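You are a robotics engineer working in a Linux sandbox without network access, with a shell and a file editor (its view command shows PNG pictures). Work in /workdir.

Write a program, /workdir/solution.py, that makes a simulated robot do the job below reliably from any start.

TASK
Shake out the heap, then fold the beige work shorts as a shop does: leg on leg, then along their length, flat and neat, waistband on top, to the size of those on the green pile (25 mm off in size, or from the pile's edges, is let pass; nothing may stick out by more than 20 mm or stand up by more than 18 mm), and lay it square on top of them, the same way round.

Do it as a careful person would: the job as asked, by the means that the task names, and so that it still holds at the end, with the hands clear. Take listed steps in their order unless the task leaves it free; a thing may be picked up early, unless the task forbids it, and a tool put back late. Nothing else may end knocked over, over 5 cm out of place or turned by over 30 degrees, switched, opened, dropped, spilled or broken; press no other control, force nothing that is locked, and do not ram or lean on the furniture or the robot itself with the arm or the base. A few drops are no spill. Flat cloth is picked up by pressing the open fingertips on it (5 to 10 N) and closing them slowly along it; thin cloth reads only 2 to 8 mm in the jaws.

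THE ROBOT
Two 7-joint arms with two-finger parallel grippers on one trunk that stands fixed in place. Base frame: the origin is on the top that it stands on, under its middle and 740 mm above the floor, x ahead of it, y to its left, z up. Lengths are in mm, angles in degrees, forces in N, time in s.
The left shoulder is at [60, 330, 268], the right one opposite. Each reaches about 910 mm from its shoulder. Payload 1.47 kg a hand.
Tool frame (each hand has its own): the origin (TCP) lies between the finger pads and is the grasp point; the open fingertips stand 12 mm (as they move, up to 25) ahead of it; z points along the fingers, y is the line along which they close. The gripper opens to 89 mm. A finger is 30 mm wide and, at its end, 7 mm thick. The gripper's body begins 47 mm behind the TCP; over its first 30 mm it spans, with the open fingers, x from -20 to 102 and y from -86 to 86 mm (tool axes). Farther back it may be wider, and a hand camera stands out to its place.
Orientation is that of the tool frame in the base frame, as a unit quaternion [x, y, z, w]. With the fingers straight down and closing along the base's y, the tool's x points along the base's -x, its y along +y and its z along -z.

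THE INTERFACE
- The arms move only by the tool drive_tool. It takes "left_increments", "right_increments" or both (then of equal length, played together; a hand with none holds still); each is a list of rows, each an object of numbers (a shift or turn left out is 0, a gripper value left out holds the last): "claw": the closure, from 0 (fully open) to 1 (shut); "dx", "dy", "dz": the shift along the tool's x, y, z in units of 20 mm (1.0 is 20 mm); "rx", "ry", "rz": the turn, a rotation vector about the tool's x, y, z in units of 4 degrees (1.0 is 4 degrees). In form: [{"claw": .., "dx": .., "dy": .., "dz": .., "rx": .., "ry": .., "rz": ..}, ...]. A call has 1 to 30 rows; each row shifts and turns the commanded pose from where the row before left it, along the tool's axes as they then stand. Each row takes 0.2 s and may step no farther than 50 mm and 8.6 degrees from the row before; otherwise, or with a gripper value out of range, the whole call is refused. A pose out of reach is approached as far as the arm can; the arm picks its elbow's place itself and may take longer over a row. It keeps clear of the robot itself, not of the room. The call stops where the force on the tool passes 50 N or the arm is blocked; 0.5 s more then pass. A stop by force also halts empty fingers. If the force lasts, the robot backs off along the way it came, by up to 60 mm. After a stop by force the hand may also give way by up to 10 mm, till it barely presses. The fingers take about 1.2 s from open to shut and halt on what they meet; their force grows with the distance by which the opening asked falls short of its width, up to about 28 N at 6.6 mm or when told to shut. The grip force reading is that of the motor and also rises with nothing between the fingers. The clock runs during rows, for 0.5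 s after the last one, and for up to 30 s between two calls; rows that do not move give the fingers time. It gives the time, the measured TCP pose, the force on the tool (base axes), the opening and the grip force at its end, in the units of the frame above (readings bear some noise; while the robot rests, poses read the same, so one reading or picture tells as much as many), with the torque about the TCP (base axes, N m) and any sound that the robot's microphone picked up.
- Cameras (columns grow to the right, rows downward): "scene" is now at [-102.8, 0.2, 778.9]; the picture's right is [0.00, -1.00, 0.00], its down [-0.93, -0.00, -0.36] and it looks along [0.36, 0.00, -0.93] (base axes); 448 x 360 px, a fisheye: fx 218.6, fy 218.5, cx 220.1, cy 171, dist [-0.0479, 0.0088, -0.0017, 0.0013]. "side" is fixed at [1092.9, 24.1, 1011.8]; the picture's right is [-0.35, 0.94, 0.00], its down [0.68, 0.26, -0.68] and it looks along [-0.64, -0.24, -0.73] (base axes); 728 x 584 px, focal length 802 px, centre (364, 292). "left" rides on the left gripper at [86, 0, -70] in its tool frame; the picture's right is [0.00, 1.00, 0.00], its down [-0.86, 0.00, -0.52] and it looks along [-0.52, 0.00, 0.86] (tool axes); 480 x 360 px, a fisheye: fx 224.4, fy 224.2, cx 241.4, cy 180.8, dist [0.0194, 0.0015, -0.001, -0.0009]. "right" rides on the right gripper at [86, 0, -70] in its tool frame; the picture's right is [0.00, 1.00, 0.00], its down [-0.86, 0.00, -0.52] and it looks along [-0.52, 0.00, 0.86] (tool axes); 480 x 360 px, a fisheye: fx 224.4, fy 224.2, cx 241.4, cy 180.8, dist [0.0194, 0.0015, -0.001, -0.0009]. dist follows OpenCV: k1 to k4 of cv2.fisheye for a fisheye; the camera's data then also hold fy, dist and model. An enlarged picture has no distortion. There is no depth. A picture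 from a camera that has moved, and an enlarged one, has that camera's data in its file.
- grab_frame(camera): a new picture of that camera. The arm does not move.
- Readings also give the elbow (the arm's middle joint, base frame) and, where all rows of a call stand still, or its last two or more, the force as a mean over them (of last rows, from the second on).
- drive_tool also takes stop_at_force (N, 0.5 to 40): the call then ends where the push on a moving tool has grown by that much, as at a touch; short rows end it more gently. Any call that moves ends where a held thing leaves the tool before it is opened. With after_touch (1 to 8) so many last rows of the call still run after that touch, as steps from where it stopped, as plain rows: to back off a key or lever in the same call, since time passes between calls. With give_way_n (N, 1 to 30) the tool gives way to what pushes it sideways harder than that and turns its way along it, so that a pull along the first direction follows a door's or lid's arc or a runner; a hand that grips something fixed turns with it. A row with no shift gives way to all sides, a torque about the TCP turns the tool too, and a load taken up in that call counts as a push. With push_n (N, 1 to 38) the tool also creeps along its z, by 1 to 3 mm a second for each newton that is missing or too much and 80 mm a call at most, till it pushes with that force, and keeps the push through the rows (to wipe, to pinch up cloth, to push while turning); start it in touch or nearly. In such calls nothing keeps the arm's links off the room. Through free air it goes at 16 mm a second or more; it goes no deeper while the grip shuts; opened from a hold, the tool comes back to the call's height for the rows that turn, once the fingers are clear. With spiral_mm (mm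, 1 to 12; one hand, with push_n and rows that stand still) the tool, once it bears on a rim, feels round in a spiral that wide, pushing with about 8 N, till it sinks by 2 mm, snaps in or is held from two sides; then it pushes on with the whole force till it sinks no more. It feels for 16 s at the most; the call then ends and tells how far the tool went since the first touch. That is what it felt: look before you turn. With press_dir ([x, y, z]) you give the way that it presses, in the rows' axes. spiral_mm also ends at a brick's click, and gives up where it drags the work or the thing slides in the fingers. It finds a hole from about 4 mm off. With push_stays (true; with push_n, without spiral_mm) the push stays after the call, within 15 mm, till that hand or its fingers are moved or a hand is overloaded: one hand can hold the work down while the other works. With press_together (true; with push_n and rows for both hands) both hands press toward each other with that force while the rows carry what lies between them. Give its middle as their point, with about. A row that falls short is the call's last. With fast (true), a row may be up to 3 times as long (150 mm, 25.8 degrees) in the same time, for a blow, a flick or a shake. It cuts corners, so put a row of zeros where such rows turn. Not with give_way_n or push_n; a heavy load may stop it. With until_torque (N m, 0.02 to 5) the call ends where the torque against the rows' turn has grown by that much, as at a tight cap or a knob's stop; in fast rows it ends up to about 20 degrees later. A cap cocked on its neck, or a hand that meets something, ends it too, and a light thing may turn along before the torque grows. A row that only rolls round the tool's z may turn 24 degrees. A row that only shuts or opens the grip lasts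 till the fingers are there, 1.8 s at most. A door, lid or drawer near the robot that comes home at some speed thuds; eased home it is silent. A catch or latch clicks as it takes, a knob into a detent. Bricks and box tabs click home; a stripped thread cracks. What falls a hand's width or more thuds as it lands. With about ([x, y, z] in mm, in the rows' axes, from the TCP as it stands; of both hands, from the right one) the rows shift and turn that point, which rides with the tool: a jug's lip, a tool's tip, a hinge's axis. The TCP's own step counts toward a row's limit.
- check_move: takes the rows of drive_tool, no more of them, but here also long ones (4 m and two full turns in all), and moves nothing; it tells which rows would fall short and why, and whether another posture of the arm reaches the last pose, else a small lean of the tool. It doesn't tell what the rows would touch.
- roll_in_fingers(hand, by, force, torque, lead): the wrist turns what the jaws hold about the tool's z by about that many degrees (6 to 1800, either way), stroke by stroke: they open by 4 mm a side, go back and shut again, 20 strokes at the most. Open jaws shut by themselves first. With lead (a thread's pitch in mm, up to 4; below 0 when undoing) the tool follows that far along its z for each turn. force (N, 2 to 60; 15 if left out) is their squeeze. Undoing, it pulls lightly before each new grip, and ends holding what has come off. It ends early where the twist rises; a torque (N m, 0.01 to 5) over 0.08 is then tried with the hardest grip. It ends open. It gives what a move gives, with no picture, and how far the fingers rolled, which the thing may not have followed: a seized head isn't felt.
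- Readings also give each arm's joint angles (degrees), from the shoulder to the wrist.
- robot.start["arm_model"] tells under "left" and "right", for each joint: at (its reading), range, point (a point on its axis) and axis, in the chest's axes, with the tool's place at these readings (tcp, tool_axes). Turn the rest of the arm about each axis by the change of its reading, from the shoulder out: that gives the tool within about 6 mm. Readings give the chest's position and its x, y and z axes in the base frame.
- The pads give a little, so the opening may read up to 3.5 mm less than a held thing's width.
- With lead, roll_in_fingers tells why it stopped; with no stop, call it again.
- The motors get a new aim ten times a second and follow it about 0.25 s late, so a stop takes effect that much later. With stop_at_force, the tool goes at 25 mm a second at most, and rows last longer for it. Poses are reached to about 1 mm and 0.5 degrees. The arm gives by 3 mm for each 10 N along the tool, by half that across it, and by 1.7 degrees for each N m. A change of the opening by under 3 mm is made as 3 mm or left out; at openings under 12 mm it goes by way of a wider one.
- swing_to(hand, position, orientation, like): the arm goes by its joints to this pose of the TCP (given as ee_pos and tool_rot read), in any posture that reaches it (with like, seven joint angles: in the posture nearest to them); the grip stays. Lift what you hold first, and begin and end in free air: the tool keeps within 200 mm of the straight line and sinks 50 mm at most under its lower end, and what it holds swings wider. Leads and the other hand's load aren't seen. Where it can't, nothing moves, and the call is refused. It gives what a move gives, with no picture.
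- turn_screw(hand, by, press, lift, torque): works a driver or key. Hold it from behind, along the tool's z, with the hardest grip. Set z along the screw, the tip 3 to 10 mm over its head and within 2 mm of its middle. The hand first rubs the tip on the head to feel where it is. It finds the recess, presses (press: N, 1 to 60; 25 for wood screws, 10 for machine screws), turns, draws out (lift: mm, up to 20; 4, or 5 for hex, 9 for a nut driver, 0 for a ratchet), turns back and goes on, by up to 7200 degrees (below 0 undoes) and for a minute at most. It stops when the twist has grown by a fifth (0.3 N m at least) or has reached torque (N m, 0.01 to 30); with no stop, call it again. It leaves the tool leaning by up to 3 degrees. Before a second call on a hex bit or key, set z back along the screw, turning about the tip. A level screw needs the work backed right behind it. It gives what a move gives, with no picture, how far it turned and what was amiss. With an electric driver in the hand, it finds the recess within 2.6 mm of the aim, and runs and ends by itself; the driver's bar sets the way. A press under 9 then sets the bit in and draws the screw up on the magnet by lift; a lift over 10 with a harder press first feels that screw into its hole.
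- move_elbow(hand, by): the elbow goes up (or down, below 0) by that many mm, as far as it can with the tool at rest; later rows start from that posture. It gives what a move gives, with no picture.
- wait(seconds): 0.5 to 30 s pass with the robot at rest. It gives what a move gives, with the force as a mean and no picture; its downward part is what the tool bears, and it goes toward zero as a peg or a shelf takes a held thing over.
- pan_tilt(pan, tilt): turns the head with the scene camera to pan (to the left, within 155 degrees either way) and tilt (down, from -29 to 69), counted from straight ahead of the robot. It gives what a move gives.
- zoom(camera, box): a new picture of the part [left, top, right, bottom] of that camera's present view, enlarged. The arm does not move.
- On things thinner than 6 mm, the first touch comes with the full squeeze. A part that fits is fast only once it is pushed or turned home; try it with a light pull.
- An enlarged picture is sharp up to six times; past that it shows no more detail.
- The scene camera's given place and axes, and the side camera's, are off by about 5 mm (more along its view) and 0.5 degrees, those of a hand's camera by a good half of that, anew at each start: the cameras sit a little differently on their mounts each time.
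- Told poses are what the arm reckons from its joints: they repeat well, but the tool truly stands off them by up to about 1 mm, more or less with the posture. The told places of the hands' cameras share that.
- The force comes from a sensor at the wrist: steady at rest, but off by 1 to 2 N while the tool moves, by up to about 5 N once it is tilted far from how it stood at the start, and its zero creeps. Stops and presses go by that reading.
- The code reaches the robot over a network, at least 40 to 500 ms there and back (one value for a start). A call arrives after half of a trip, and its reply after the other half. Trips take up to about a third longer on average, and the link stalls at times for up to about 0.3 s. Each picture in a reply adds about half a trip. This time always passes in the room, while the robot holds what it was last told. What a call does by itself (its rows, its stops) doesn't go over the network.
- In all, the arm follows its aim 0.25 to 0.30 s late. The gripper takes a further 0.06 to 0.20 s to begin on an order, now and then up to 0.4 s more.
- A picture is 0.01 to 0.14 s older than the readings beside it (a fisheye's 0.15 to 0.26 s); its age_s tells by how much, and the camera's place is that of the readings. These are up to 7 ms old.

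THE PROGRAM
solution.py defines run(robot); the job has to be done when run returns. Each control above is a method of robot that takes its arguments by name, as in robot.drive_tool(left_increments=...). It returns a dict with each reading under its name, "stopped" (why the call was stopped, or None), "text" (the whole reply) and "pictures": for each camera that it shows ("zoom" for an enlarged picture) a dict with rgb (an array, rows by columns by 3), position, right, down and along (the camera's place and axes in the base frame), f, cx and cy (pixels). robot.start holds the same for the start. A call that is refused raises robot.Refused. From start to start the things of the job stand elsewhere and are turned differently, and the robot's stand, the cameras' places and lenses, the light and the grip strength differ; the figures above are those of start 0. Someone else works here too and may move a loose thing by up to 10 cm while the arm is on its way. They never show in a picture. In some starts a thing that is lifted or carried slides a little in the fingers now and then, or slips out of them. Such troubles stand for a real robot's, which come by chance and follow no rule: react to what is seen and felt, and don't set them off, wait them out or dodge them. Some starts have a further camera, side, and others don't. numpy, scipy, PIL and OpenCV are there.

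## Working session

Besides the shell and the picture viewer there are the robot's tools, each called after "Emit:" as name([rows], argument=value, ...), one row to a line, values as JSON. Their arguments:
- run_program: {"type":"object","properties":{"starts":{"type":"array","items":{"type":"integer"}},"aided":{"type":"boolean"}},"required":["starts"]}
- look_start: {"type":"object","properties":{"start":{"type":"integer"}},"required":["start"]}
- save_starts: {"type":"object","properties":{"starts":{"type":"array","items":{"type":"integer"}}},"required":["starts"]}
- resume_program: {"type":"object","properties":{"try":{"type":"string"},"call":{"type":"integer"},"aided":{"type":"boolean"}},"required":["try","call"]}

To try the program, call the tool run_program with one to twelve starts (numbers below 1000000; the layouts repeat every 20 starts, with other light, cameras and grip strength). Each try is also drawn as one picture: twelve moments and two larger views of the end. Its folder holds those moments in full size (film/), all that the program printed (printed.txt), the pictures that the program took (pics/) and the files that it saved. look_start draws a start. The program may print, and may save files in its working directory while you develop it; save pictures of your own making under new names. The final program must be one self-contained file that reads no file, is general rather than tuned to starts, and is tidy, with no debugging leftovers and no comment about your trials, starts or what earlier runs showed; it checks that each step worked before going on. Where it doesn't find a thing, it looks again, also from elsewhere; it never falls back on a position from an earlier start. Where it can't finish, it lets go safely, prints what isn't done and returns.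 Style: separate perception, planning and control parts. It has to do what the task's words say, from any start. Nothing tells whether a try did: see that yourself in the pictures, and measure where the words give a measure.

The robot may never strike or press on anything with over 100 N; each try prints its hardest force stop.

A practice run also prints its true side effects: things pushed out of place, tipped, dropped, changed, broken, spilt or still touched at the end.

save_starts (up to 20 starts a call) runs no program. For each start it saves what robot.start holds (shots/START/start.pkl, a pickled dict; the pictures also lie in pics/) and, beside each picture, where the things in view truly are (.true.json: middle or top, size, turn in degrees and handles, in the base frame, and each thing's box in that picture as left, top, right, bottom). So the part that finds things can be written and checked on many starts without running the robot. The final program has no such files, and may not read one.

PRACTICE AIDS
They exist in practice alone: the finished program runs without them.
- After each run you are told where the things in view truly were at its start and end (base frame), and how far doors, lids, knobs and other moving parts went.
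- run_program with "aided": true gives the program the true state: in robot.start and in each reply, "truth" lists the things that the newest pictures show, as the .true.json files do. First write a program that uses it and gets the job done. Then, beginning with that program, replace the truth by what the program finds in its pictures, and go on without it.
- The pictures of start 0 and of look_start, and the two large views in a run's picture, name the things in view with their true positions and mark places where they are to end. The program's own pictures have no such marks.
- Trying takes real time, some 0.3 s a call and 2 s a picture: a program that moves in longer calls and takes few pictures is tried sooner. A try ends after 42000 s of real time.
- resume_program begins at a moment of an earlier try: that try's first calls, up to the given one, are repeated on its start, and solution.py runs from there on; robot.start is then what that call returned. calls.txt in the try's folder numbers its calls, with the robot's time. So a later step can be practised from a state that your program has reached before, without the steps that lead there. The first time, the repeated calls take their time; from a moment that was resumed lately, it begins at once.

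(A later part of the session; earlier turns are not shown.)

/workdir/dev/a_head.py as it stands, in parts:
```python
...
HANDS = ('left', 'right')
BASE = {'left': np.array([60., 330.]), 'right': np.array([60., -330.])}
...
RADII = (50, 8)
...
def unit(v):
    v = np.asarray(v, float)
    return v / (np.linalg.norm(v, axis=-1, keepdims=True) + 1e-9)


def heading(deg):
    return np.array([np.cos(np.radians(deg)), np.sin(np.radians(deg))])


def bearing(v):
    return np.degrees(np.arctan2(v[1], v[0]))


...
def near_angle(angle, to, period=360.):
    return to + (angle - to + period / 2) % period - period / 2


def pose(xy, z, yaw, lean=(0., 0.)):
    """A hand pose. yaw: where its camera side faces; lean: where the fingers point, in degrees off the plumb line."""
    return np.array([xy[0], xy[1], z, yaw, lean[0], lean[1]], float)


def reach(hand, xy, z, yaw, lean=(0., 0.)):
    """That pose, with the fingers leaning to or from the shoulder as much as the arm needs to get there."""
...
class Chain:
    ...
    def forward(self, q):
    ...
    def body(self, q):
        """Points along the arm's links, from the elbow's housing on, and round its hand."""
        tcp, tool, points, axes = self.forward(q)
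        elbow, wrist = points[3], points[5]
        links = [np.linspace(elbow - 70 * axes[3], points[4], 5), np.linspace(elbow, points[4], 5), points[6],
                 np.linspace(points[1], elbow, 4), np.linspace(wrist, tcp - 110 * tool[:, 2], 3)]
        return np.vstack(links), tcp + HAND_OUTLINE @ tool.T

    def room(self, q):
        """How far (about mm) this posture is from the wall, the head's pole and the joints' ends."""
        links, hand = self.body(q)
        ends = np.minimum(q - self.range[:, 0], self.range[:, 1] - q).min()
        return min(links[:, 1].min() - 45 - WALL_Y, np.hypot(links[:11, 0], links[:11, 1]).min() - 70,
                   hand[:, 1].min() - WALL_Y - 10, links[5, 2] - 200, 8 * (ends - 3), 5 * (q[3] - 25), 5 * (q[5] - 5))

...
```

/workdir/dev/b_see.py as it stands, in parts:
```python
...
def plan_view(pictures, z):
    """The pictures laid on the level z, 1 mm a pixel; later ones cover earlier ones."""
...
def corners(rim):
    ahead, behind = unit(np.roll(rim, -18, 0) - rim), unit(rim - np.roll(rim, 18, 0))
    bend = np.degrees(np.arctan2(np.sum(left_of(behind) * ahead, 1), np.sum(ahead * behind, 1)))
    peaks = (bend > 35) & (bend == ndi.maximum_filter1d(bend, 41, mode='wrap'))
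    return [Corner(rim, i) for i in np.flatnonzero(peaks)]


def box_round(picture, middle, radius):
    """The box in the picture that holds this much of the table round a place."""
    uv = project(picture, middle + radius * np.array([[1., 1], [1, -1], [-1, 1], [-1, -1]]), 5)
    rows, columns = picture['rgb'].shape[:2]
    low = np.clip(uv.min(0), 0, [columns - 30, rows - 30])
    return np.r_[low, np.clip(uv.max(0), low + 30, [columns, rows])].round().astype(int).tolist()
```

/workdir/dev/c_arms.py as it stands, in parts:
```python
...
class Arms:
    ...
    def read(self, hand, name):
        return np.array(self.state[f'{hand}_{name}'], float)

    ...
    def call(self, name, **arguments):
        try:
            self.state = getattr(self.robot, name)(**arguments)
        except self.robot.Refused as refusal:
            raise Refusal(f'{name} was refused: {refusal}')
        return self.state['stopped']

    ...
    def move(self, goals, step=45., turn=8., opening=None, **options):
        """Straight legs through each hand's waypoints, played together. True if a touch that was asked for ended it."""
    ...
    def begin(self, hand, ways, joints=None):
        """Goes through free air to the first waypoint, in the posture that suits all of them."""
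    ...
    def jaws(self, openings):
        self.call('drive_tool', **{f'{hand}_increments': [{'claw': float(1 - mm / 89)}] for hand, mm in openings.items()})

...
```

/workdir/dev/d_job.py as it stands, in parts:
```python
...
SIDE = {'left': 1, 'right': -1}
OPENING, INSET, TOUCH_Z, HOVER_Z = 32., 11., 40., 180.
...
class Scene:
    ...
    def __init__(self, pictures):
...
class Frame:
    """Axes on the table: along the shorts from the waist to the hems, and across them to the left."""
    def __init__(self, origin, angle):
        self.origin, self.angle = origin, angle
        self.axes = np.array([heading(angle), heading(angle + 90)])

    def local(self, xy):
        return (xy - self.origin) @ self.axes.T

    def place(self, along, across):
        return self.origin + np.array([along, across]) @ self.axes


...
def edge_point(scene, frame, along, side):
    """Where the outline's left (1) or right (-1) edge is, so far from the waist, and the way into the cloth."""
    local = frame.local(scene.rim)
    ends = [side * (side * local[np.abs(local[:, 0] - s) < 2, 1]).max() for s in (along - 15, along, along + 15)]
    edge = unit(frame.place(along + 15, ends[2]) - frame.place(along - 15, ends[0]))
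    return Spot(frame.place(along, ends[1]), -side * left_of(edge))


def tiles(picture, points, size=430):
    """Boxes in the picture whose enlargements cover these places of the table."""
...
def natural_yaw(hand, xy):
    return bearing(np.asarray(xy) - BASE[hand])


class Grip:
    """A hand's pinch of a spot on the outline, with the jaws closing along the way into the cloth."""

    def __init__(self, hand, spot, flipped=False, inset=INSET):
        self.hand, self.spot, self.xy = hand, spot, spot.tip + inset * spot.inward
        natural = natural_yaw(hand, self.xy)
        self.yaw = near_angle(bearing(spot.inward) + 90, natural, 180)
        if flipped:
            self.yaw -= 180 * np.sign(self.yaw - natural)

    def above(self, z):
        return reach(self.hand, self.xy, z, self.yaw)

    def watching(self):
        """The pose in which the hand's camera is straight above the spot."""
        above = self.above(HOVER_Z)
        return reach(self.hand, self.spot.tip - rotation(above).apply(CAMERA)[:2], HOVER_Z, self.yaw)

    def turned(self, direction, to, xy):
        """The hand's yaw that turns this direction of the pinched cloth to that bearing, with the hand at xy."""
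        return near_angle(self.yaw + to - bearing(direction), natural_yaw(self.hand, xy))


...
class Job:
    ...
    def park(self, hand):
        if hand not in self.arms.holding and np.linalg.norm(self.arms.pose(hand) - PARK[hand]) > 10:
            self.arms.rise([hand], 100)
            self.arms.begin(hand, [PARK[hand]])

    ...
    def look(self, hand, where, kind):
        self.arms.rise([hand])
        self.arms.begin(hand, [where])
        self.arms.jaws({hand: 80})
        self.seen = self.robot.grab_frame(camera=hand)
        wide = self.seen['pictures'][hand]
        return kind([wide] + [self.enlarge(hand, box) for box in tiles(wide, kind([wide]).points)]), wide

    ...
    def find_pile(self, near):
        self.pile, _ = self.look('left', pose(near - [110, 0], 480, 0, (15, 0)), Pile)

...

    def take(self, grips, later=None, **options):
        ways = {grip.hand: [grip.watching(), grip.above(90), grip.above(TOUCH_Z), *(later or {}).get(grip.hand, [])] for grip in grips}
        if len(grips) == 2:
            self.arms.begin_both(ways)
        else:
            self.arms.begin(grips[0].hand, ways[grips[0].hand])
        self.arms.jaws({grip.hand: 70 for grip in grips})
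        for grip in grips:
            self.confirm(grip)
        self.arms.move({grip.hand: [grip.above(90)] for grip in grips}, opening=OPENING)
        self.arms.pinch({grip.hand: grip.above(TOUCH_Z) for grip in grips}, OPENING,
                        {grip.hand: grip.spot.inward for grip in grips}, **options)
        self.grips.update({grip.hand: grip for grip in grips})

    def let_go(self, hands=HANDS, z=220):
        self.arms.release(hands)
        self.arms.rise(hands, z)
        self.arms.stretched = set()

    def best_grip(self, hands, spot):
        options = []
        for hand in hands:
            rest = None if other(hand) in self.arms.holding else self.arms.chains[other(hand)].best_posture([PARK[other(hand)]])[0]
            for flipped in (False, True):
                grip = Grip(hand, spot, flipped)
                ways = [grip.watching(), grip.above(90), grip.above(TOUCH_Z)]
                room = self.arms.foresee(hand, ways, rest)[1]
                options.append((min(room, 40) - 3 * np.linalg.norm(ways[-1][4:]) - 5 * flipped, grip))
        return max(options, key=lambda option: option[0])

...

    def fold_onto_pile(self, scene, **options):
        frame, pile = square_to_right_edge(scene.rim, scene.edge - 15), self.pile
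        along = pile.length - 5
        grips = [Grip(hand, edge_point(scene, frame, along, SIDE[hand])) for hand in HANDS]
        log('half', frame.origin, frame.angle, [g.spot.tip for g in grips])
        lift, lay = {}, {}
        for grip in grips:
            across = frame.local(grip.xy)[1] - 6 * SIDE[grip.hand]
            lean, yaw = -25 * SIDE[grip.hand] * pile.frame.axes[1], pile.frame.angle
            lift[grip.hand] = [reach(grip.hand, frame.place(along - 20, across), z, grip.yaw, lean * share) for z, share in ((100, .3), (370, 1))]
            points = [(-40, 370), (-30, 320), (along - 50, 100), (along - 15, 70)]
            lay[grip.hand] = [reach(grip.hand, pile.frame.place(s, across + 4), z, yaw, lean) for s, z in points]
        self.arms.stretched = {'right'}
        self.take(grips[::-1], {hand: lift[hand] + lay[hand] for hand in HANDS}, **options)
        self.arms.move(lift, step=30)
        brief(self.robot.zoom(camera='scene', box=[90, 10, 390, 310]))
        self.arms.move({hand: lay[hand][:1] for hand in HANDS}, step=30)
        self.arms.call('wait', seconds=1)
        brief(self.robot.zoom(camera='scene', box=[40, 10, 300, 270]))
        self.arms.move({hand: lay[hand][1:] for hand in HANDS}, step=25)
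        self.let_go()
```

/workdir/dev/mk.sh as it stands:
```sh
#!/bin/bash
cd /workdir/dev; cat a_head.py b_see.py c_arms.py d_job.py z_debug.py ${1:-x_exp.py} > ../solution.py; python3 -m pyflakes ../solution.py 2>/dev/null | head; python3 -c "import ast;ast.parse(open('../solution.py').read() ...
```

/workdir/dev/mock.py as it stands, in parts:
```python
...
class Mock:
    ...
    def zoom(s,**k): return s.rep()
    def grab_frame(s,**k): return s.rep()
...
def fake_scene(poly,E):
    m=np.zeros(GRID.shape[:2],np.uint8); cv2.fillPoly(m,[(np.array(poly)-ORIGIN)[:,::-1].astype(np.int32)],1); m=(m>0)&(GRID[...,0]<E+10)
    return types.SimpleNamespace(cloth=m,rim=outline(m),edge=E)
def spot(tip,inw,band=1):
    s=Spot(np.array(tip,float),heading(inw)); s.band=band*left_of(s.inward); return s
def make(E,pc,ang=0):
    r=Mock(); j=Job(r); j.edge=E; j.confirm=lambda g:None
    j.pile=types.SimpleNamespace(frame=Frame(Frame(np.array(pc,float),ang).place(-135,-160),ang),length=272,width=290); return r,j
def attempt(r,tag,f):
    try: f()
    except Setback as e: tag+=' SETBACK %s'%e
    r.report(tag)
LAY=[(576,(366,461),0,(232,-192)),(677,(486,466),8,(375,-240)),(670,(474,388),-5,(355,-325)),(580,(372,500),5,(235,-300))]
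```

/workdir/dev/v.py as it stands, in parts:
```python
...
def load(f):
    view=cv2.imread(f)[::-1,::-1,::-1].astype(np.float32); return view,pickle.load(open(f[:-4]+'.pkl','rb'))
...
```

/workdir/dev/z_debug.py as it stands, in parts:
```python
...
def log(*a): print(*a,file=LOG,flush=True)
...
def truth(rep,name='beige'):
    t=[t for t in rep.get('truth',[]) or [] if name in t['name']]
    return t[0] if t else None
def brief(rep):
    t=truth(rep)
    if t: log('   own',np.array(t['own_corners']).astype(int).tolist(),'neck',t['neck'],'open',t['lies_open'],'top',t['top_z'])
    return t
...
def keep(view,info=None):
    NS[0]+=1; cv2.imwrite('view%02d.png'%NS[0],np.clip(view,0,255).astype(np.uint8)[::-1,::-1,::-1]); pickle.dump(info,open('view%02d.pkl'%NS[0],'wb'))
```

```bash
cd /workdir; python3 - <<'E'
s=open('dev/d_job.py').read()
i=s.index("    def fold_onto_pile")
s=s[:i]+'''    def fold_onto_pile(self, frame, corners, hem=70., sweep=0., opening=OPENING, inset=INSET, tilt=10., shift=(0, 0)):
        """Lifts the halved shorts by the waistband's ends, lays the legs on the pile and brings the waist back over them."""
        pile = self.pile.frame
        grips = [Grip(hand, corners[hand], inset=inset, tilt=tilt) for hand in HANDS[::-1]]
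        origin = frame.local(corners['right'].tip)
        lift, lay = {}, {}
        for grip in grips:
            hand = grip.hand
            back, across = frame.local(grip.xy) - origin
            yaw = near_angle(70 * SIDE[hand], grip.yaw)
            lean = -12 * SIDE[hand] * frame.axes[1]
            lift[hand] = [reach(hand, frame.place(*origin + (s, across)), z, grip.yaw + share * (yaw - grip.yaw), lean)
                          for s, z, share in ((back + 15, 100, .3), (130, 330, 1), (230, 545 - back, 1))]
            stations = [(hem - 20, 545 - back), (hem, 505 - back), (hem + 110, 400 - back), (hem + 130, 310 - back)]
            stations += [(266 - (256 - back) * heading(a)[0], 72 + (225 - back) * heading(a)[1]) for a in (55, 35, 15, 0)]
            lay[hand] = [reach(hand, pile.place(s + shift[0], across + shift[1]), z, yaw + pile.angle, lean) for s, z in stations]
        self.arms.stretched = {'right'}
        self.take(grips, {hand: lift[hand] + lay[hand] for hand in HANDS}, opening, sweep=sweep)
        self.arms.move(lift, step=35)
        brief(self.robot.zoom(camera='scene', box=[90, 10, 390, 310]))
        self.arms.move({hand: lay[hand][:1] for hand in HANDS}, step=30)
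        self.arms.call('wait', seconds=1)
        brief(self.robot.zoom(camera='scene', box=[40, 10, 300, 270]))
        self.arms.move({hand: lay[hand][1:4] for hand in HANDS}, step=25)
        brief(self.robot.zoom(camera='scene', box=[40, 10, 300, 270]))
        self.arms.move({hand: lay[hand][4:] for hand in HANDS}, step=25)
        self.let_go()
'''
s=s.replace('''    def __init__(self, hand, spot, flipped=False, inset=INSET):
        self.hand, self.spot, self.xy = hand, spot, spot.tip + inset * spot.inward''','''    def __init__(self, hand, spot, flipped=False, inset=INSET, tilt=0.):
        self.hand, self.spot, self.xy, self.lean = hand, spot, spot.tip + inset * spot.inward, tilt * spot.inward''')
s=s.replace('''        return reach(self.hand, self.xy, z, self.yaw)
''','''        return reach(self.hand, self.xy - (z - 28) * np.radians(self.lean), z, self.yaw, self.lean)
''')
s=s.replace("        above = self.above(HOVER_Z)\n","        above = reach(self.hand, self.xy, HOVER_Z, self.yaw)\n")
s=s.replace("def take(self, grips, later=None, **options):","def take(self, grips, later=None, opening=OPENING, **options):")
s=s.replace("for grip in grips}, opening=OPENING)","for grip in grips}, opening=opening)").replace("for grip in grips}, OPENING,\n","for grip in grips}, opening,\n")
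open('dev/d_job.py','w').write(s)
E
cat > tmp/k3.py <<'E'
exec(open('/workdir/dev/mock.py').read())
for E,pc,ang,B in LAY:
    print('==',E,pc)
    r,j=make(E,pc,ang)
    c=min(-15,j.pile.frame.origin[1]-305); x=max(E-475,60+np.sqrt(210**2-(158+c)**2))-10; print(x,c)
    fr=Frame(np.array([x,c]),0)
    attempt(r,'F2',lambda:j.fold_onto_pile(fr,{'left':spot((x,c+183),-40),'right':spot((x+12,c),45)},opening=45,inset=15))
E
python3 tmp/k3.py
```

```text
== 576 (366, 461)
203.78881623837282 -15
    pair_room [ 70.  32. -37.] {'left': array([  26.,  -53.,    0.,  165.,    0.,   67., -104.]), 'right': array([  -5.,  -37.,   50.,  146.,   31.,   63., -111.])}
F2 L 74 R 29 gap (-1, [[218.0, 159.0, 61.0], [229.0, -6.0, 61.0]]) miss 0
== 677 (486, 466)
204.92457601494414 -16.23125962826009
    pair_room [ 70.  32. -38.] {'left': array([  26.,  -52.,    0.,  165.,    0.,   67., -104.]), 'right': array([  -5.,  -37.,   50.,  146.,   31.,   63., -111.])}
F2 L 70 R 29 gap (-2, [[219.0, 158.0, 61.0], [230.0, -7.0, 61.0]]) miss 0
== 670 (474, 388)
238.09873201225594 -64.62512642374543
    pair_room [ 70.  34. -35.] {'left': array([ 32., -37.,   0., 158.,   0.,  60., -98.]), 'right': array([  -3.,  -33.,   39.,  149.,   23.,   60., -115.])}
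F2 L 79 R 38 gap (-10, [[252.0, 110.0, 61.0], [263.0, -55.0, 61.0]]) miss 0
== 580 (372, 500)
203.78881623837282 -15
    pair_room [ 70.  32. -37.] {'left': array([  26.,  -53.,    0.,  165.,    0.,   67., -104.]), 'right': array([  -5.,  -37.,   50.,  146.,   31.,   63., -111.])}
F2 L 74 R 29 gap (-1, [[218.0, 159.0, 61.0], [229.0, -6.0, 61.0]]) miss 0
```

```bash
cd /workdir; cat > tmp/k4.py <<'E'
exec(open('/workdir/dev/mock.py').read())
E,pc,ang,B=LAY[1]
r,j=make(E,pc,ang)
c=-15;x=200
fr=Frame(np.array([x,c]),0)
def note(s=r):
    b={h:s.ch[h].body(s.q[h]) for h in HANDS}; T=[s.ch[h].forward(s.q[h])[0].round().tolist() for h in HANDS]
    o=[]
    for i in (0,1):
        for k in (0,1):
            D=cdist(b['left'][i],b['right'][k]); o.append((int(D.min()-RADII[i]-RADII[k]),i,k,[int(v) for v in np.unravel_index(D.argmin(),D.shape)]))
    print(T,min(o),s.q['right'].round(),round(s.ch['right'].room(s.q['right'])))
r.note=note
j.fold_onto_pile(fr,{'left':spot((x,c+183),-40),'right':spot((x+12,c),45)},opening=45,inset=15)
E
python3 tmp/k4.py | awk 'NR<8||NR%3==0'
```

```text
    pair_room [ 70.  32. -37.] {'left': array([  26.,  -54.,    0.,  166.,    0.,   68., -104.]), 'right': array([  -3.,  -37.,   49.,  147.,   31.,   63., -111.])}
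[[330.0, 470.0, 400.0], [273.0, -76.0, 180.0]] (283, 0, 1, [11, 2]) [  -3.  -37.   49.  147.   31.   63. -111.] 105
[[255.0, 234.0, 180.0], [273.0, -76.0, 180.0]] (90, 1, 1, [3, 2]) [  -3.  -37.   49.  147.   31.   63. -111.] 105
[[255.0, 234.0, 180.0], [273.0, -76.0, 180.0]] (90, 1, 1, [3, 2]) [  -3.  -37.   49.  147.   31.   63. -111.] 105
[[238.0, 211.0, 150.0], [254.0, -55.0, 150.0]] (46, 1, 1, [3, 2]) [  -0.  -37.   54.  151.   37.   55. -108.] 105
[[221.0, 188.0, 120.0], [234.0, -33.0, 120.0]] (4, 1, 1, [3, 2]) [   2.  -35.   61.  155.   42.   45. -106.] 96
[[203.0, 165.0, 90.0], [215.0, -12.0, 90.0]] (10, 1, 1, [2, 2]) [   2.  -31.   71.  156.   47.   34. -103.] 76
[[210.0, 160.0, 40.0], [221.0, -6.0, 40.0]] (10, 1, 1, [2, 2]) [ -21.  -18.   96.  156.   45.   18. -102.] 66
[[210.0, 160.0, 40.0], [221.0, -6.0, 40.0]] (10, 1, 1, [2, 2]) [ -21.  -18.   96.  156.   45.   18. -102.] 66
[[210.0, 160.0, 48.0], [221.0, -6.0, 48.0]] (10, 1, 1, [2, 2]) [ -16.  -19.   90.  156.   45.   20. -101.] 76
[[216.0, 159.0, 67.0], [227.0, -5.0, 67.0]] (0, 1, 1, [3, 2]) [  -5.  -17.   74.  156.   41.   24. -119.] 93
[[222.0, 159.0, 87.0], [233.0, -5.0, 87.0]] (5, 1, 1, [1, 0]) [   4.  -18.   62.  155.   41.   29. -140.] 105
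[[241.0, 158.0, 129.0], [251.0, -4.0, 129.0]] (0, 1, 1, [1, 0]) [   7.  -22.   51.  151.   40.   39. -156.] 98
[[284.0, 158.0, 215.0], [290.0, -4.0, 215.0]] (6, 1, 1, [1, 0]) [   5.  -26.   42.  140.   32.   55. -162.] 80
[[328.0, 158.0, 301.0], [329.0, -4.0, 301.0]] (15, 1, 1, [1, 0]) [   2.  -23.   37.  125.   25.   68. -167.] 40
[[371.0, 158.0, 392.0], [371.0, -4.0, 388.0]] (21, 1, 1, [1, 0]) [  -1.  -17.   36.  107.   20.   78. -165.] 55
[[413.0, 158.0, 484.0], [413.0, -4.0, 476.0]] (23, 1, 1, [1, 0]) [  -3.   -6.   37.   85.   14.   88. -158.] 78
[[438.0, 186.0, 546.0], [440.0, 24.0, 534.0]] (35, 1, 1, [1, 0]) [   0.    6.   42.   66.    6.   91. -150.] 88
[[427.0, 271.0, 546.0], [435.0, 109.0, 534.0]] (66, 1, 1, [1, 0]) [   6.    8.   45.   70.    4.   76. -149.] 105
[[415.0, 355.0, 546.0], [430.0, 193.0, 534.0]] (57, 1, 1, [3, 0]) [  14.   14.   47.   70.   -4.   61. -146.] 105
[[404.0, 439.0, 546.0], [424.0, 278.0, 534.0]] (47, 1, 1, [3, 0]) [  25.   23.   46.   66.  -16.   49. -142.] 105
[[420.0, 470.0, 506.0], [442.0, 309.0, 494.0]] (44, 1, 1, [3, 0]) [  30.   30.   43.   63.  -21.   46. -141.] 105
[[466.0, 477.0, 461.0], [489.0, 316.0, 449.0]] (45, 1, 1, [3, 0]) [  30.   35.   40.   65.  -23.   37. -140.] 105
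[[513.0, 483.0, 416.0], [536.0, 322.0, 404.0]] (46, 1, 1, [3, 0]) [  30.   41.   37.   63.  -26.   30. -139.] 105
[[539.0, 487.0, 356.0], [561.0, 326.0, 344.0]] (45, 1, 1, [3, 0]) [  31.   47.   35.   62.  -27.   26. -139.] 105
[[528.0, 485.0, 297.0], [553.0, 325.0, 286.0]] (39, 1, 1, [3, 0]) [  32.   49.   34.   62.  -27.   30. -140.] 105
[[468.0, 477.0, 257.0], [497.0, 317.0, 248.0]] (32, 1, 1, [3, 0]) [  34.   49.   35.   61.  -25.   47. -141.] 105
[[421.0, 470.0, 215.0], [452.0, 310.0, 208.0]] (29, 1, 1, [3, 0]) [  37.   50.   35.   61.  -24.   55. -141.] 105
[[387.0, 466.0, 166.0], [420.0, 306.0, 161.0]] (27, 1, 1, [3, 0]) [  39.   52.   35.   63.  -24.   58. -141.] 105
[[366.0, 463.0, 111.0], [399.0, 303.0, 109.0]] (26, 1, 1, [3, 0]) [  40.   55.   34.   66.  -25.   56. -140.] 105
[[360.0, 462.0, 72.0], [394.0, 302.0, 72.0]] (24, 1, 1, [3, 0]) [  40.   56.   33.   69.  -27.   52. -139.] 105
[[360.0, 462.0, 183.0], [394.0, 302.0, 183.0]] (24, 1, 1, [3, 0]) [  39.   48.   36.   66.  -24.   60. -140.] 105
```

```bash
cd /workdir; python3 - <<'E'
s=open('dev/d_job.py').read()
s=s.replace('''    def __init__(self, hand, spot, flipped=False, inset=INSET, tilt=0.):''','''    def __init__(self, hand, spot, facing=None, inset=INSET, tilt=0.):''')
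s=s.replace('''        natural = natural_yaw(hand, self.xy)
        self.yaw = near_angle(bearing(spot.inward) + 90, natural, 180)
        if flipped:
            self.yaw -= 180 * np.sign(self.yaw - natural)
''','''        natural = natural_yaw(hand, self.xy)
        self.yaw = near_angle(near_angle(bearing(spot.inward) + 90, natural if facing is None else facing, 180), natural)
''')
s=s.replace("grip = Grip(hand, spot, flipped)","grip = Grip(hand, spot, natural_yaw(hand, spot.tip) + 180 * flipped)")
s=s.replace("Grip(hand, corners[hand], inset=inset, tilt=tilt)","Grip(hand, corners[hand], 45 * SIDE[hand], inset, tilt)")
open('dev/d_job.py','w').write(s)
E
python3 tmp/k4.py | awk 'NR<8||NR%4==0'; python3 tmp/k3.py
```

```text
    pair_room [ 70. -16. -78.] {'left': array([ 61., -46.,   8., 162.,   6.,  64., 114.]), 'right': array([107., -14., -30., 138.,  -9.,  55., 128.])}
[[330.0, 470.0, 400.0], [151.0, 46.0, 180.0]] (196, 0, 0, [12, 10]) [107. -14. -30. 138.  -9.  55. 128.] 71
[[145.0, 102.0, 180.0], [151.0, 46.0, 180.0]] (-43, 0, 0, [10, 10]) [107. -14. -30. 138.  -9.  55. 128.] 71
[[145.0, 102.0, 180.0], [151.0, 46.0, 180.0]] (-43, 0, 0, [10, 10]) [107. -14. -30. 138.  -9.  55. 128.] 71
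[[164.0, 123.0, 150.0], [172.0, 27.0, 150.0]] (-4, 0, 0, [10, 10]) [105. -16. -31. 146. -14.  46. 129.] 55
[[184.0, 144.0, 120.0], [194.0, 7.0, 120.0]] (12, 1, 1, [0, 1]) [101. -17. -33. 153. -20.  37. 129.] 44
[[203.0, 165.0, 90.0], [215.0, -12.0, 90.0]] (52, 1, 1, [0, 1]) [ 97. -15. -35. 159. -26.  26. 130.] 43
[[207.0, 163.0, 65.0], [218.0, -9.0, 65.0]] (47, 1, 1, [0, 1]) [ 99.  -8. -37. 159. -24.  20. 128.] 73
[[210.0, 160.0, 40.0], [221.0, -6.0, 40.0]] (42, 1, 1, [0, 1]) [101.  -1. -39. 159. -16.  13. 122.] 38
    make_room right -20.47079801969477 22.92422730121799
[[226.0, 158.0, 100.0], [238.0, -4.0, 100.0]] (64, 1, 1, [0, 1]) [ 13. -16.  49. 155.  37.  30.  84.] 100
[[284.0, 158.0, 215.0], [290.0, -4.0, 215.0]] (87, 1, 1, [0, 1]) [  7. -26.  40. 140.  31.  55.  91.] 79
[[342.0, 158.0, 330.0], [342.0, -4.0, 330.0]] (108, 0, 0, [17, 17]) [  1. -21.  37. 119.  23.  72. 100.] 80
[[399.0, 158.0, 453.0], [399.0, -4.0, 447.0]] (113, 0, 0, [17, 17]) [ -3. -11.  36.  93.  17.  85. 104.] 78
[[438.0, 186.0, 546.0], [440.0, 24.0, 534.0]] (122, 0, 0, [17, 17]) [  0.   6.  42.  66.   6.  91. 112.] 88
[[423.0, 299.0, 546.0], [433.0, 137.0, 534.0]] (140, 1, 1, [0, 1]) [  8.  10.  46.  70.   2.  71. 118.] 105
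[[408.0, 411.0, 546.0], [426.0, 250.0, 534.0]] (158, 1, 1, [0, 1]) [ 21.  20.  46.  68. -11.  53. 126.] 105
[[420.0, 470.0, 506.0], [442.0, 309.0, 494.0]] (160, 0, 0, [2, 17]) [ 31.  30.  42.  63. -21.  45. 130.] 105
[[482.0, 479.0, 446.0], [505.0, 318.0, 434.0]] (159, 0, 0, [2, 10]) [ 30.  36.  39.  64. -24.  34. 128.] 105
[[534.0, 486.0, 378.0], [556.0, 325.0, 367.0]] (160, 0, 0, [2, 10]) [ 31.  45.  36.  62. -28.  27. 126.] 105
[[528.0, 485.0, 297.0], [553.0, 325.0, 286.0]] (155, 0, 1, [17, 1]) [ 32.  49.  34.  62. -28.  30. 126.] 105
[[453.0, 475.0, 243.0], [482.0, 315.0, 234.0]] (132, 0, 0, [17, 17]) [ 35.  49.  35.  62. -24.  49. 128.] 105
[[396.0, 467.0, 184.0], [429.0, 307.0, 178.0]] (115, 0, 0, [17, 17]) [ 39.  51.  34.  62. -23.  58. 131.] 105
[[366.0, 463.0, 111.0], [399.0, 303.0, 109.0]] (108, 0, 0, [17, 17]) [ 41.  54.  33.  66. -24.  56. 133.] 105
[[360.0, 462.0, 109.0], [394.0, 302.0, 109.0]] (109, 0, 0, [17, 17]) [ 40.  53.  33.  69. -25.  54. 134.] 105
== 576 (366, 461)
203.78881623837282 -15
    pair_room [ 70. -14. -78.] {'left': array([ 69., -46.,   0., 162.,   0.,  63., 119.]), 'right': array([107., -14., -30., 138.,  -9.,  55., 128.])}
    make_room right -18.81990854773437 23.10747279218073
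F2 L 80 R 38 gap (-43, [[149.0, 102.0, 180.0], [155.0, 46.0, 180.0]]) miss 0
== 677 (486, 466)
204.92457601494414 -16.23125962826009
    pair_room [ 70. -14. -78.] {'left': array([ 60., -46.,   8., 162.,   7.,  64., 113.]), 'right': array([107., -14., -30., 138.,  -9.,  55., 128.])}
    make_room right -19.16660409120118 22.65123711320743
F2 L 78 R 37 gap (-43, [[150.0, 101.0, 180.0], [156.0, 45.0, 180.0]]) miss 0
== 670 (474, 388)
238.09873201225594 -64.62512642374543
    pair_room [ 70.  -5. -78.] {'left': array([ 66., -30.,   0., 153.,   0.,  57., 116.]), 'right': array([ 68., -20.,  -0., 145.,   0.,  55., 113.])}
    make_room right -7.078902080648163 23.752372626671054
F2 L 80 R (20, [232.0, -42.0, 120.0], [64, -21, -4, 159, -5, 35, 109]) gap (-43, [[183.0, 52.0, 180.0], [189.0, -4.0, 180.0]]) miss 0
== 580 (372, 500)
203.78881623837282 -15
    pair_room [ 70. -14. -78.] {'left': array([ 69., -46.,   0., 162.,   0.,  63., 119.]), 'right': array([107., -14., -30., 138.,  -9.,  55., 128.])}
    make_room right -18.81990854773437 23.10747279218073
F2 L 80 R 38 gap (-43, [[149.0, 102.0, 180.0], [155.0, 46.0, 180.0]]) miss 0
```

```bash
cd /workdir; python3 - <<'E'
s=open('dev/d_job.py').read()
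i=s.index("    def watching(self):"); j=s.index("    def turned(self")
s=s[:i]+s[j:]
s=s.replace("grip.watching(), grip.above(90), grip.above(TOUCH_Z)","grip.above(HOVER_Z), grip.above(TOUCH_Z)")
s=s.replace('''        self.arms.move({grip.hand: [grip.above(90)] for grip in grips}, opening=opening)
''','''        self.arms.move({grip.hand: [grip.above(100)] for grip in grips}, opening=opening)
''')
s=s.replace('''        self.arms.stretched = {'right'}
        self.take(grips, {hand: lift''','''        self.take(grips, {hand: lift''')
open('dev/d_job.py','w').write(s)
E
python3 tmp/k3.py
cat > dev/x_f2.py <<'E'

def setup(robot):
    if 'arm_model' not in robot.start:
        S=pickle.load(open('/workdir/shots/3/start.pkl','rb')); robot.start['arm_model']=S['arm_model']; log('borrowed model')
    return Job(robot)
def finish(job,robot):
    a=job.arms; p=job.pile; job.park('left'); job.park('right')
    a.begin('left',[pose(p.points.mean(0)-[110,0],480,0,(15,0))]); a.jaws({'left':80}); rep=robot.grab_frame(camera='left'); w=rep['pictures']['left']
    keep(plan_view([w]+[robot.zoom(camera='left',box=b)['pictures']['zoom'] for b in tiles(w,p.points)],45),dict(t=brief(rep),V='end',pile=p.rim)); log(truth(rep))
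    a.begin('right',[pose(p.frame.place(130,-330),130,90,(0,35))]); a.jaws({'right':80}); w=robot.grab_frame(camera='right')['pictures']['right']
    robot.zoom(camera='right',box=box_round(w,p.frame.place(135,100),170))
def run(robot):
    job=setup(robot); a=job.arms
    sc,wide=job.look('right',pose((200,70),420,0,(10,0)),Scene); job.edge=sc.edge; keep(sc.view,dict(t=brief(job.seen),V='half'))
    job.park('right'); job.find_pile(np.array([430.,450])); p=job.pile; log('pile',p.frame.origin,p.frame.angle)
    cs=sorted([c for c in sc.corners if c.tip[0]<300],key=lambda c:c.tip[1]); log('corners',[(c.tip,round(bearing(c.inward))) for c in cs])
    try:
        job.fold_onto_pile(Frame(cs[0].tip,0.),{'right':cs[0],'left':cs[-1]},opening=45,inset=15,sweep=0)
    except Setback as e:
        log('SETBACK',e); return
    finish(job,robot)
E
dev/mk.sh x_f2.py
```

```text
== 576 (366, 461)
203.78881623837282 -15
    pair_room [66. 36.  8.] {'left': array([ 32., -61.,  17., 168.,  14.,  72.,  86.]), 'right': array([  6., -51.,  55., 152.,  46.,  60.,  75.])}
F2 L 78 R 50 gap 44 miss 0
== 677 (486, 466)
204.92457601494414 -16.23125962826009
    pair_room [65. 36.  8.] {'left': array([ 32., -61.,  17., 167.,  14.,  72.,  86.]), 'right': array([  6., -51.,  55., 152.,  46.,  60.,  74.])}
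F2 L 77 R 63 gap 44 miss 0
== 670 (474, 388)
238.09873201225594 -64.62512642374543
    pair_room [68. 46.  9.] {'left': array([ 59., -51.,  -7., 167., -10.,  54., 109.]), 'right': array([  3., -55.,  50., 156.,  46.,  62.,  65.])}
F2 L 78 R 58 gap 45 miss 0
== 580 (372, 500)
203.78881623837282 -15
    pair_room [66. 36.  8.] {'left': array([ 32., -61.,  17., 168.,  14.,  72.,  86.]), 'right': array([  6., -51.,  55., 152.,  46.,  60.,  75.])}
F2 L 78 R 62 gap 44 miss 0
```

Emit:
resume_program(try="020_start10", call=123, aided=true)

```text
start 10: the program ran to its end; ended at 296 s after 40 calls; force stops 0; side effects: none; picture: runs/021_start10/film.png
truly, at the start (base frame, mm): beige work shorts middle [449.0, -259.0, 30.0], its own corners (two of the hem, then the upper outer ends) [[498.0, -248.0, 1.0], [453.0, -146.0, 1.0], [337.0, -169.0, 4.0], [366.0, -310.0, 3.0]], the middle of its top edge [398.0, -192.0, 1.0], 19% lying open
truly, at the end (base frame, mm): beige work shorts middle [459.0, 432.0, 46.0], its own corners (two of the hem, then the upper outer ends) [[429.0, 543.0, 34.0], [350.0, 539.0, 38.0], [314.0, 460.0, 21.0], [311.0, 460.0, 37.0]], the middle of its top edge [342.0, 293.0, 54.0], 28% lying open
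```

```bash
cd /workdir; cut -c1-175 runs/021_start10/log.txt | grep -v swing; ls runs/021_start10/pics | tail -14; python3 - <<'E'
import cv2,numpy as np,glob
R='runs/021_start10/'
z=sorted(glob.glob(R+'pics/*zoom.png'))
ims=[cv2.resize(cv2.imread(f),(520,520)) for f in z[-5:-2]]+[cv2.imread(R+'view02.png')[80:600,140:660],cv2.imread(R+'view01.png')[160:680,400:920],cv2.resize(cv2.imread(z[-1]),(520,520))]
cv2.imwrite('tmp/m.png',np.vstack([np.hstack(ims[:3]),np.hstack(ims[3:])]))
E
```

```text
t=220.4 r=137 drive L[330, 470, 400, 0, 0, 0] F[0.2 0.2 0. ] w29.6 g0 m232 R[200, 70, 420, 0, 10, 0] F[ 0.2 -0.5  0. ] w80.3 g0 m63  | [7, -35, -22, 117, -12, 96, -12] [44, -1
   own [[674, 275, 13], [673, 272, 2], [199, 167, 5], [206, 152, 12]] neck [234.0, -10.0, 14.0] open 0.48 top 39.0
t=229.4 r=145 drive L[320, 449, 480, 0, 15, 0] F[ 0.4  0.2 -0.2] w79.6 g0 m224 R[251, -335, 849, 0, 70, 0] F[ 1.4 -0.9  0.6] w80.3 g0 m49  | [1, -43, -15, 113, -8, 94, -13] [-
pile [333.5 313.5] 1.0
corners [(array([215. ,   2.4]), 39), (array([192.7, 166.8]), -32)]
pair_room [65.   9.   1.8] {'left': array([ 49.5, -58.8,   5.8, 167.5,   1.5,  71.8, 110.4]), 'right': array([  4.1, -49.6,  59.1, 148.8,  45.6,  59.5,  82.8])}
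t=240.7 r=155 drive L[183, 173, 180, 59, 2, 2] F[0.3 0.3 0. ] w69.4 g0 m83 R[206, -4, 180, -51, 8, 6] F[ 0.1 -0.4  0.1] w70.6 g0 m60  | [47, -59, 8, 168, 4, 72, 109] [4, -50, 
confirm right [215.    2.4] [-0.8 -1.1]
confirm left [192.7 166.8] [10.2  1.2]
t=245.2 r=160 drive L[205, 167, 99, 58, -4, 9] F[0.4 0.2 0.1] w44.9 g0 m86 R[216, 2, 100, -51, 7, 6] F[ 0.2 -0.3 -0.4] w45.2 g0 m58  | [43, -32, 9, 167, 2, 55, 107] [-5, -39, 
t=246.6 r=164 drive L[214, 161, 40, 59, -5, 9] F[0.6 0.4 0.2] w44.9 g0 m79 R[224, 9, 41, -51, 8, 6] F[ 0.2 -0.8 -0.2] w45.2 g0 m48  | [40, -16, 10, 168, 1, 38, 108] [-24, -32,
t=250.6 r=208 drive L[215, 160, 33, 59, -4, 9] F[ 1.4 -3.1  6.5] w3.5 g26 m74 R[227, 15, 30, -51, 8, 7] F[0.6 3.8 7.4] w3.9 g26 m43  | [40, -14, 10, 169, 0, 35, 108] [-29, -32
t=251.8 r=225 drive L[214, 161, 38, 59, -5, 9] F[ 1.5 -3.1  0. ] w3.9 g26 m74 R[226, 13, 34, -51, 8, 7] F[0.7 3.4 0.7] w3.9 g26 m45  | [40, -16, 10, 169, 1, 37, 108] [-27, -32
t=256.5 r=264 drive L[447, 160, 553, 70, 1, -13] F[ 0.9  0.3 -1.6] w3.5 g26 m188 R[444, 13, 534, -70, 6, 17] F[ 0.7 -0.4 -0.8] w3.5 g26 m83  | [31, 0, -15, 62, 13, 112, 91] [-
   own [[503, 238, 68], [441, 222, 43], [444, 149, 526], [445, 148, 542]] neck [440.0, -2.0, 518.0] open 0.09 top 552.0
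t=261.2 r=301 drive L[380, 470, 554, 71, 1, -11] F[ 0.8  0.4 -1.7] w3.5 g26 m196 R[384, 322, 534, -69, 18, 48] F[ 0.8 -0.6 -0.2] w3.5 g26 m105  | [13, -5, -40, 64, 9, 124, 49]
t=263.1 r=316 wait L[380, 470, 554, 71, 1, -12] F[ 0.5  0.4 -1.4] w3.5 g26 m196 R[384, 322, 534, -69, 18, 48] F[ 0.9 -0.1 -0.4] w3.5 g26 m105  | [13, -5, -40, 64, 9, 124, 49] 
   own [[425, 540, 67], [348, 531, 45], [376, 461, 526], [378, 459, 543]] neck [383.0, 316.0, 515.0] open 0.09 top 553.0
t=268.2 r=358 drive L[532, 474, 320, 71, 0, -12] F[ 0.4  0.4 -0.5] w3.5 g26 m260 R[533, 328, 297, -69, 19, 38] F[ 1.2 -0.6 -0.5] w3.5 g26 m105  | [18, 8, -44, 94, 17, 86, 43] 
   own [[429, 543, 34], [350, 538, 39], [528, 464, 293], [530, 463, 309]] neck [533.0, 319.0, 280.0] open 0.24 top 319.0
t=273.0 r=400 drive L[330, 470, 72, 71, 0, -12] F[0.5 0.5 0.3] w3.5 g26 m174 R[353, 323, 73, -69, 0, 12] F[ 0.  -0.7  0.5] w3.5 g26 m105  | [14, -15, -49, 156, -2, 40, 40] [38
t=274.6 r=415 drive L[330, 470, 73, 71, 0, -12] F[0.5 0.6 0.4] w29.6 g0 m174 R[353, 323, 73, -69, 0, 12] F[ 0.  -0.3 -0.1] w29.6 g0 m105  | [14, -15, -49, 156, -2, 40, 40] [38
t=277.2 r=432 drive L[331, 470, 220, 71, 0, -12] F[0.1 0.3 0. ] w29.6 g0 m251 R[354, 322, 220, -69, 1, 14] F[ 0.3 -0.3 -0.5] w29.6 g0 m105  | [8, -34, -37, 143, -9, 71, 52] [3
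t=287.5 r=439 drive L[369, 454, 480, 0, 15, 0] F[0.6 0.  0.2] w79.6 g0 m249 R[250, -335, 850, 0, 70, 0] F[ 1.5 -1.3  0.2] w29.6 g0 m49  | [13, -37, -22, 108, -11, 92, -8] [-8,
   own [[429, 543, 34], [350, 539, 38], [314, 460, 21], [311, 460, 37]] neck [342.0, 293.0, 54.0] open 0.28 top 84.0
{'name': 'beige work shorts', 'centre': [459.0, 432.0, 46.0], 'corners': [[594.0, 342.0, 61.0], [558.0, 567.0, 45.0], [300.0, 469.0, 37.0], [339.0, 290.0, 44.0]], 'top_z': 84.
t=294.4 r=445 drive L[369, 454, 480, 0, 15, 0] F[0.1 0.  0.2] w79.6 g0 m249 R[469, -14, 130, 90, 0, 35] F[ 0.8 -0.2  0.3] w79.6 g0 m87  | [13, -37, -22, 108, -11, 92, -8] [-80
179_zoom.json
179_zoom.png
182_zoom.json
182_zoom.png
184_zoom.json
184_zoom.png
194_left.json
194_left.png
195_zoom.json
195_zoom.png
198_right.json
198_right.png
199_zoom.json
199_zoom.png
```

View /workdir/tmp/m.png

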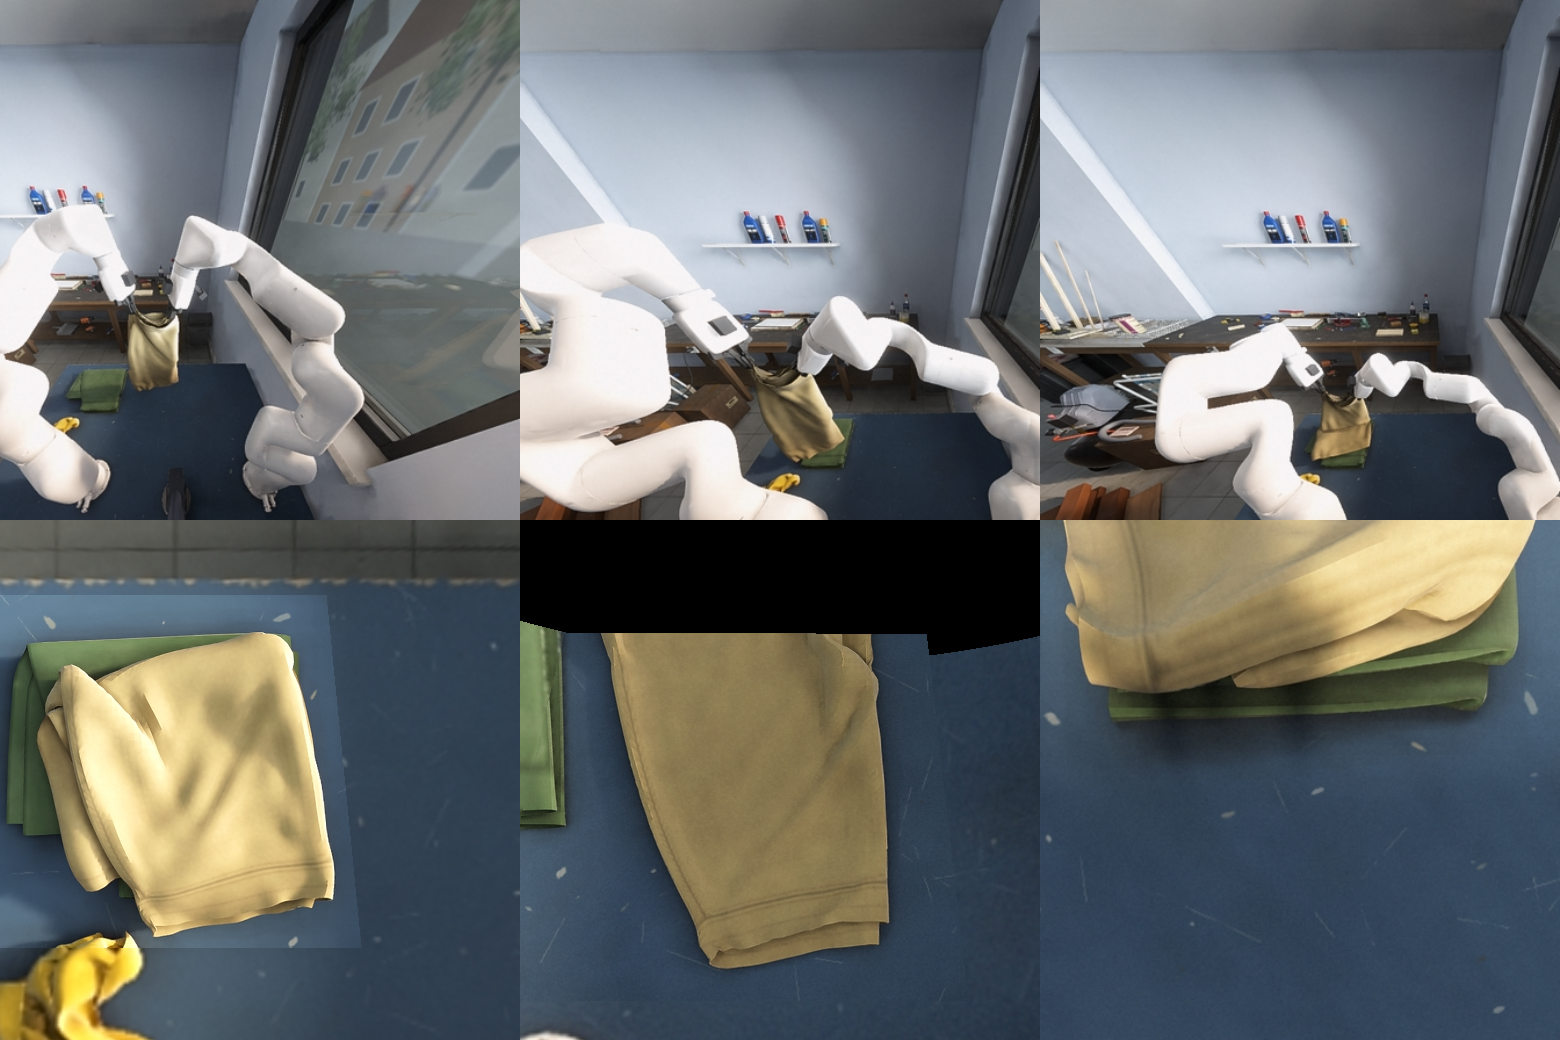

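```bash
cd /workdir; cp dev/d_job.py tmp/d_job_W.py; python3 - <<'E'
s=open('dev/d_job.py').read()
i=s.index("    def fold_onto_pile")
s=s[:i]+'''    def fold_onto_pile(self, scene, frame, along=265., sweep=0., opening=45., inset=15., tilt=10., slack=6., low=72.):
        """Lifts the halved shorts by both ends of the second fold and draws the two hanging parts onto the pile."""
        pile = self.pile
        grips = [Grip(hand, edge_point(scene, frame, along, SIDE[hand]), inset=inset, tilt=tilt) for hand in HANDS[::-1]]
        log('half', frame.origin, frame.angle, [g.spot.tip for g in grips])
        lift, lay = {}, {}
        for grip in grips:
            hand = grip.hand
            across = frame.local(grip.xy)[1] - slack * SIDE[hand]
            lean = {'left': -30 * pile.frame.axes[1], 'right': 30 * unit(pile.frame.place(270, 0) - BASE[hand])}[hand]
            lift[hand] = [reach(hand, frame.place(along - 20, across), z, grip.yaw, lean * share) for z, share in ((100, .5), (370, 1))]
            points = [(-20, 370), (0, 320), (pile.length - 60, 100), (pile.length - 15, low)]
            lay[hand] = [reach(hand, pile.frame.place(s, across + 4), z, pile.frame.angle, lean) for s, z in points]
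        self.arms.stretched = {'right'}
        self.take(grips, {hand: lift[hand] + lay[hand] for hand in HANDS}, opening, sweep=sweep)
        self.arms.move(lift, step=30)
        brief(self.robot.zoom(camera='scene', box=[130, 130, 280, 280]))
        self.arms.move({hand: lay[hand][:1] for hand in HANDS}, step=30)
        self.arms.call('wait', seconds=1)
        brief(self.robot.zoom(camera='scene', box=[80, 130, 230, 280]))
        self.arms.move({hand: lay[hand][1:] for hand in HANDS}, step=25)
        brief(self.robot.zoom(camera='scene', box=[80, 130, 230, 280]))
        self.let_go()
'''
open('dev/d_job.py','w').write(s)
s=open('dev/a_head.py').read()
s=s.replace(", 5 * (q[3] - 25), 5 * (q[5] - 5))",", 5 * (q[3] - 25), 5 * (q[5] + 20))")
open('dev/a_head.py','w').write(s)
s=open('dev/x_f2.py').read()
i=s.index("def run(robot)")
s=s[:i]+'''def run(robot):
    job=setup(robot); a=job.arms
    sc,wide=job.look('right',pose((300,110),480,0,(15,0)),Scene); job.edge=sc.edge; keep(sc.view,dict(t=brief(job.seen),V='half'))
    job.park('right'); job.find_pile(np.array([430.,450])); p=job.pile; log('pile',p.frame.origin,p.frame.angle)
    cs=sorted([c for c in sc.corners if c.tip[0]<300],key=lambda c:c.tip[1]); log('corners',[(c.tip,round(bearing(c.inward))) for c in cs])
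    try:
        job.fold_onto_pile(sc,Frame(cs[0].tip,0.))
    except Setback as e:
        log('SETBACK',e); return
    finish(job,robot)
'''
s=s.replace("pose(p.frame.place(130,-330),130,90,(0,35))","pose(p.frame.place(130,-200),70,90,(0,45))").replace("box_round(w,p.frame.place(135,100),170)","box_round(w,p.frame.place(135,250),300)")
open('dev/x_f2.py','w').write(s)
E
cat > tmp/k3.py <<'E'
exec(open('/workdir/dev/mock.py').read())
for E,pc,ang,B in LAY:
    print('==',E,pc)
    r,j=make(E,pc,ang)
    c=min(-15,j.pile.frame.origin[1]-305); x=max(E-475,60+np.sqrt(210**2-(158+c)**2))-10; print(x,c)
    half=[(0,183),(130,240),(440,285),(466,20),(277,0)]
    sc=fake_scene([(x+a,c+b) for a,b in half]+[(x,c)],E)
    attempt(r,'F2',lambda:j.fold_onto_pile(sc,Frame(np.array([x,c]),0))); print(j.arms.pose('right'),r.q['right'])
E
python3 tmp/k3.py; python3 -c "
import pickle;S=pickle.load(open('shots/3/start.pkl','rb'));print(S['arm_model']['right']['range'])"; dev/mk.sh x_f2.py
cat > dev/sh.py <<'E'
import cv2,numpy as np,glob,sys,pickle
def row(R):
    z=sorted(glob.glob(R+'/pics/*zoom.png')); v=sorted(glob.glob(R+'/view*.png'))[-1]; im=cv2.imread(v); info=pickle.load(open(v[:-3]+'pkl','rb'))
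    px=lambda xy:(int(round(1259-(xy[1]+500))),int(round(759-(xy[0]-40))))
    if 'pile' in info:
        for p in info['pile'][::4]: cv2.circle(im,px(p),1,(0,0,255),-1)
        c=px(info['pile'].mean(0))
    else: c=(400,330)
    ims=[cv2.resize(cv2.imread(f),(400,400)) for f in z[-5:-3]]+[im[c[1]-200:c[1]+200,c[0]-200:c[0]+200],cv2.resize(cv2.imread(z[-1]),(400,400))]
    return np.hstack(ims)
cv2.imwrite('/workdir/tmp/m.png',np.vstack([row(R) for R in sys.argv[1:]]))
E
```

```text
== 576 (366, 461)
203.78881623837282 -15
    pair_room [70. 35. 32.] {'left': array([ 46., -12., -39., 136.,   3.,  50.,  13.]), 'right': array([ 34.,   7.,  -0., 119.,  11.,  49.,  26.])}
F2 L 148 R 35 gap 68 miss 0
[488. 326. 220.  -0.  17.  25.] [ 43.  48.  24.  63. -26.  43.  69.]
== 677 (486, 466)
204.92457601494414 -16.23125962826009
    pair_room [  70. -101.   31.] {'left': array([ 47., -11., -40., 136.,   3.,  50.,  14.]), 'right': array([ 33.,   7.,  -0., 119.,  11.,  50.,  26.])}
F2 L 148 R (19, [626.0, 349.0, 72.0], [47, 89, 7, 29, -27, 3, 61]) gap 67 miss 0
[626. 349. 220.   8.  46.  53.] [ 49.  68.  -6.  49. -34.  -8.  79.]
== 670 (474, 388)
238.09873201225594 -64.62512642374543
    pair_room [70. 29. 31.] {'left': array([ 12.,  -1.,   0., 128.,  12.,  51.,  13.]), 'right': array([ 27.,   7.,  -0., 118.,  12.,  51.,  19.])}
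F2 L 148 R 30 gap 67 miss 0
[584. 243. 220.  -5.  21.  21.] [ 33.  46.  23.  67. -25.  42.  65.]
== 580 (372, 500)
203.78881623837282 -15
    pair_room [70. 36. 32.] {'left': array([ 46., -12., -39., 136.,   3.,  50.,  13.]), 'right': array([ 34.,   7.,  -0., 119.,  11.,  49.,  26.])}
F2 L 148 R 36 gap 68 miss 0
[505. 376. 220.   5.  25.  38.] [ 46.  53.  19.  61. -30.  24.  70.]
[[-175.0, 175.0], [-116.0, 118.0], [-175.0, 175.0], [-3.0, 181.0], [-175.0, 175.0], [-95.0, 178.0], [-175.0, 175.0]]
```

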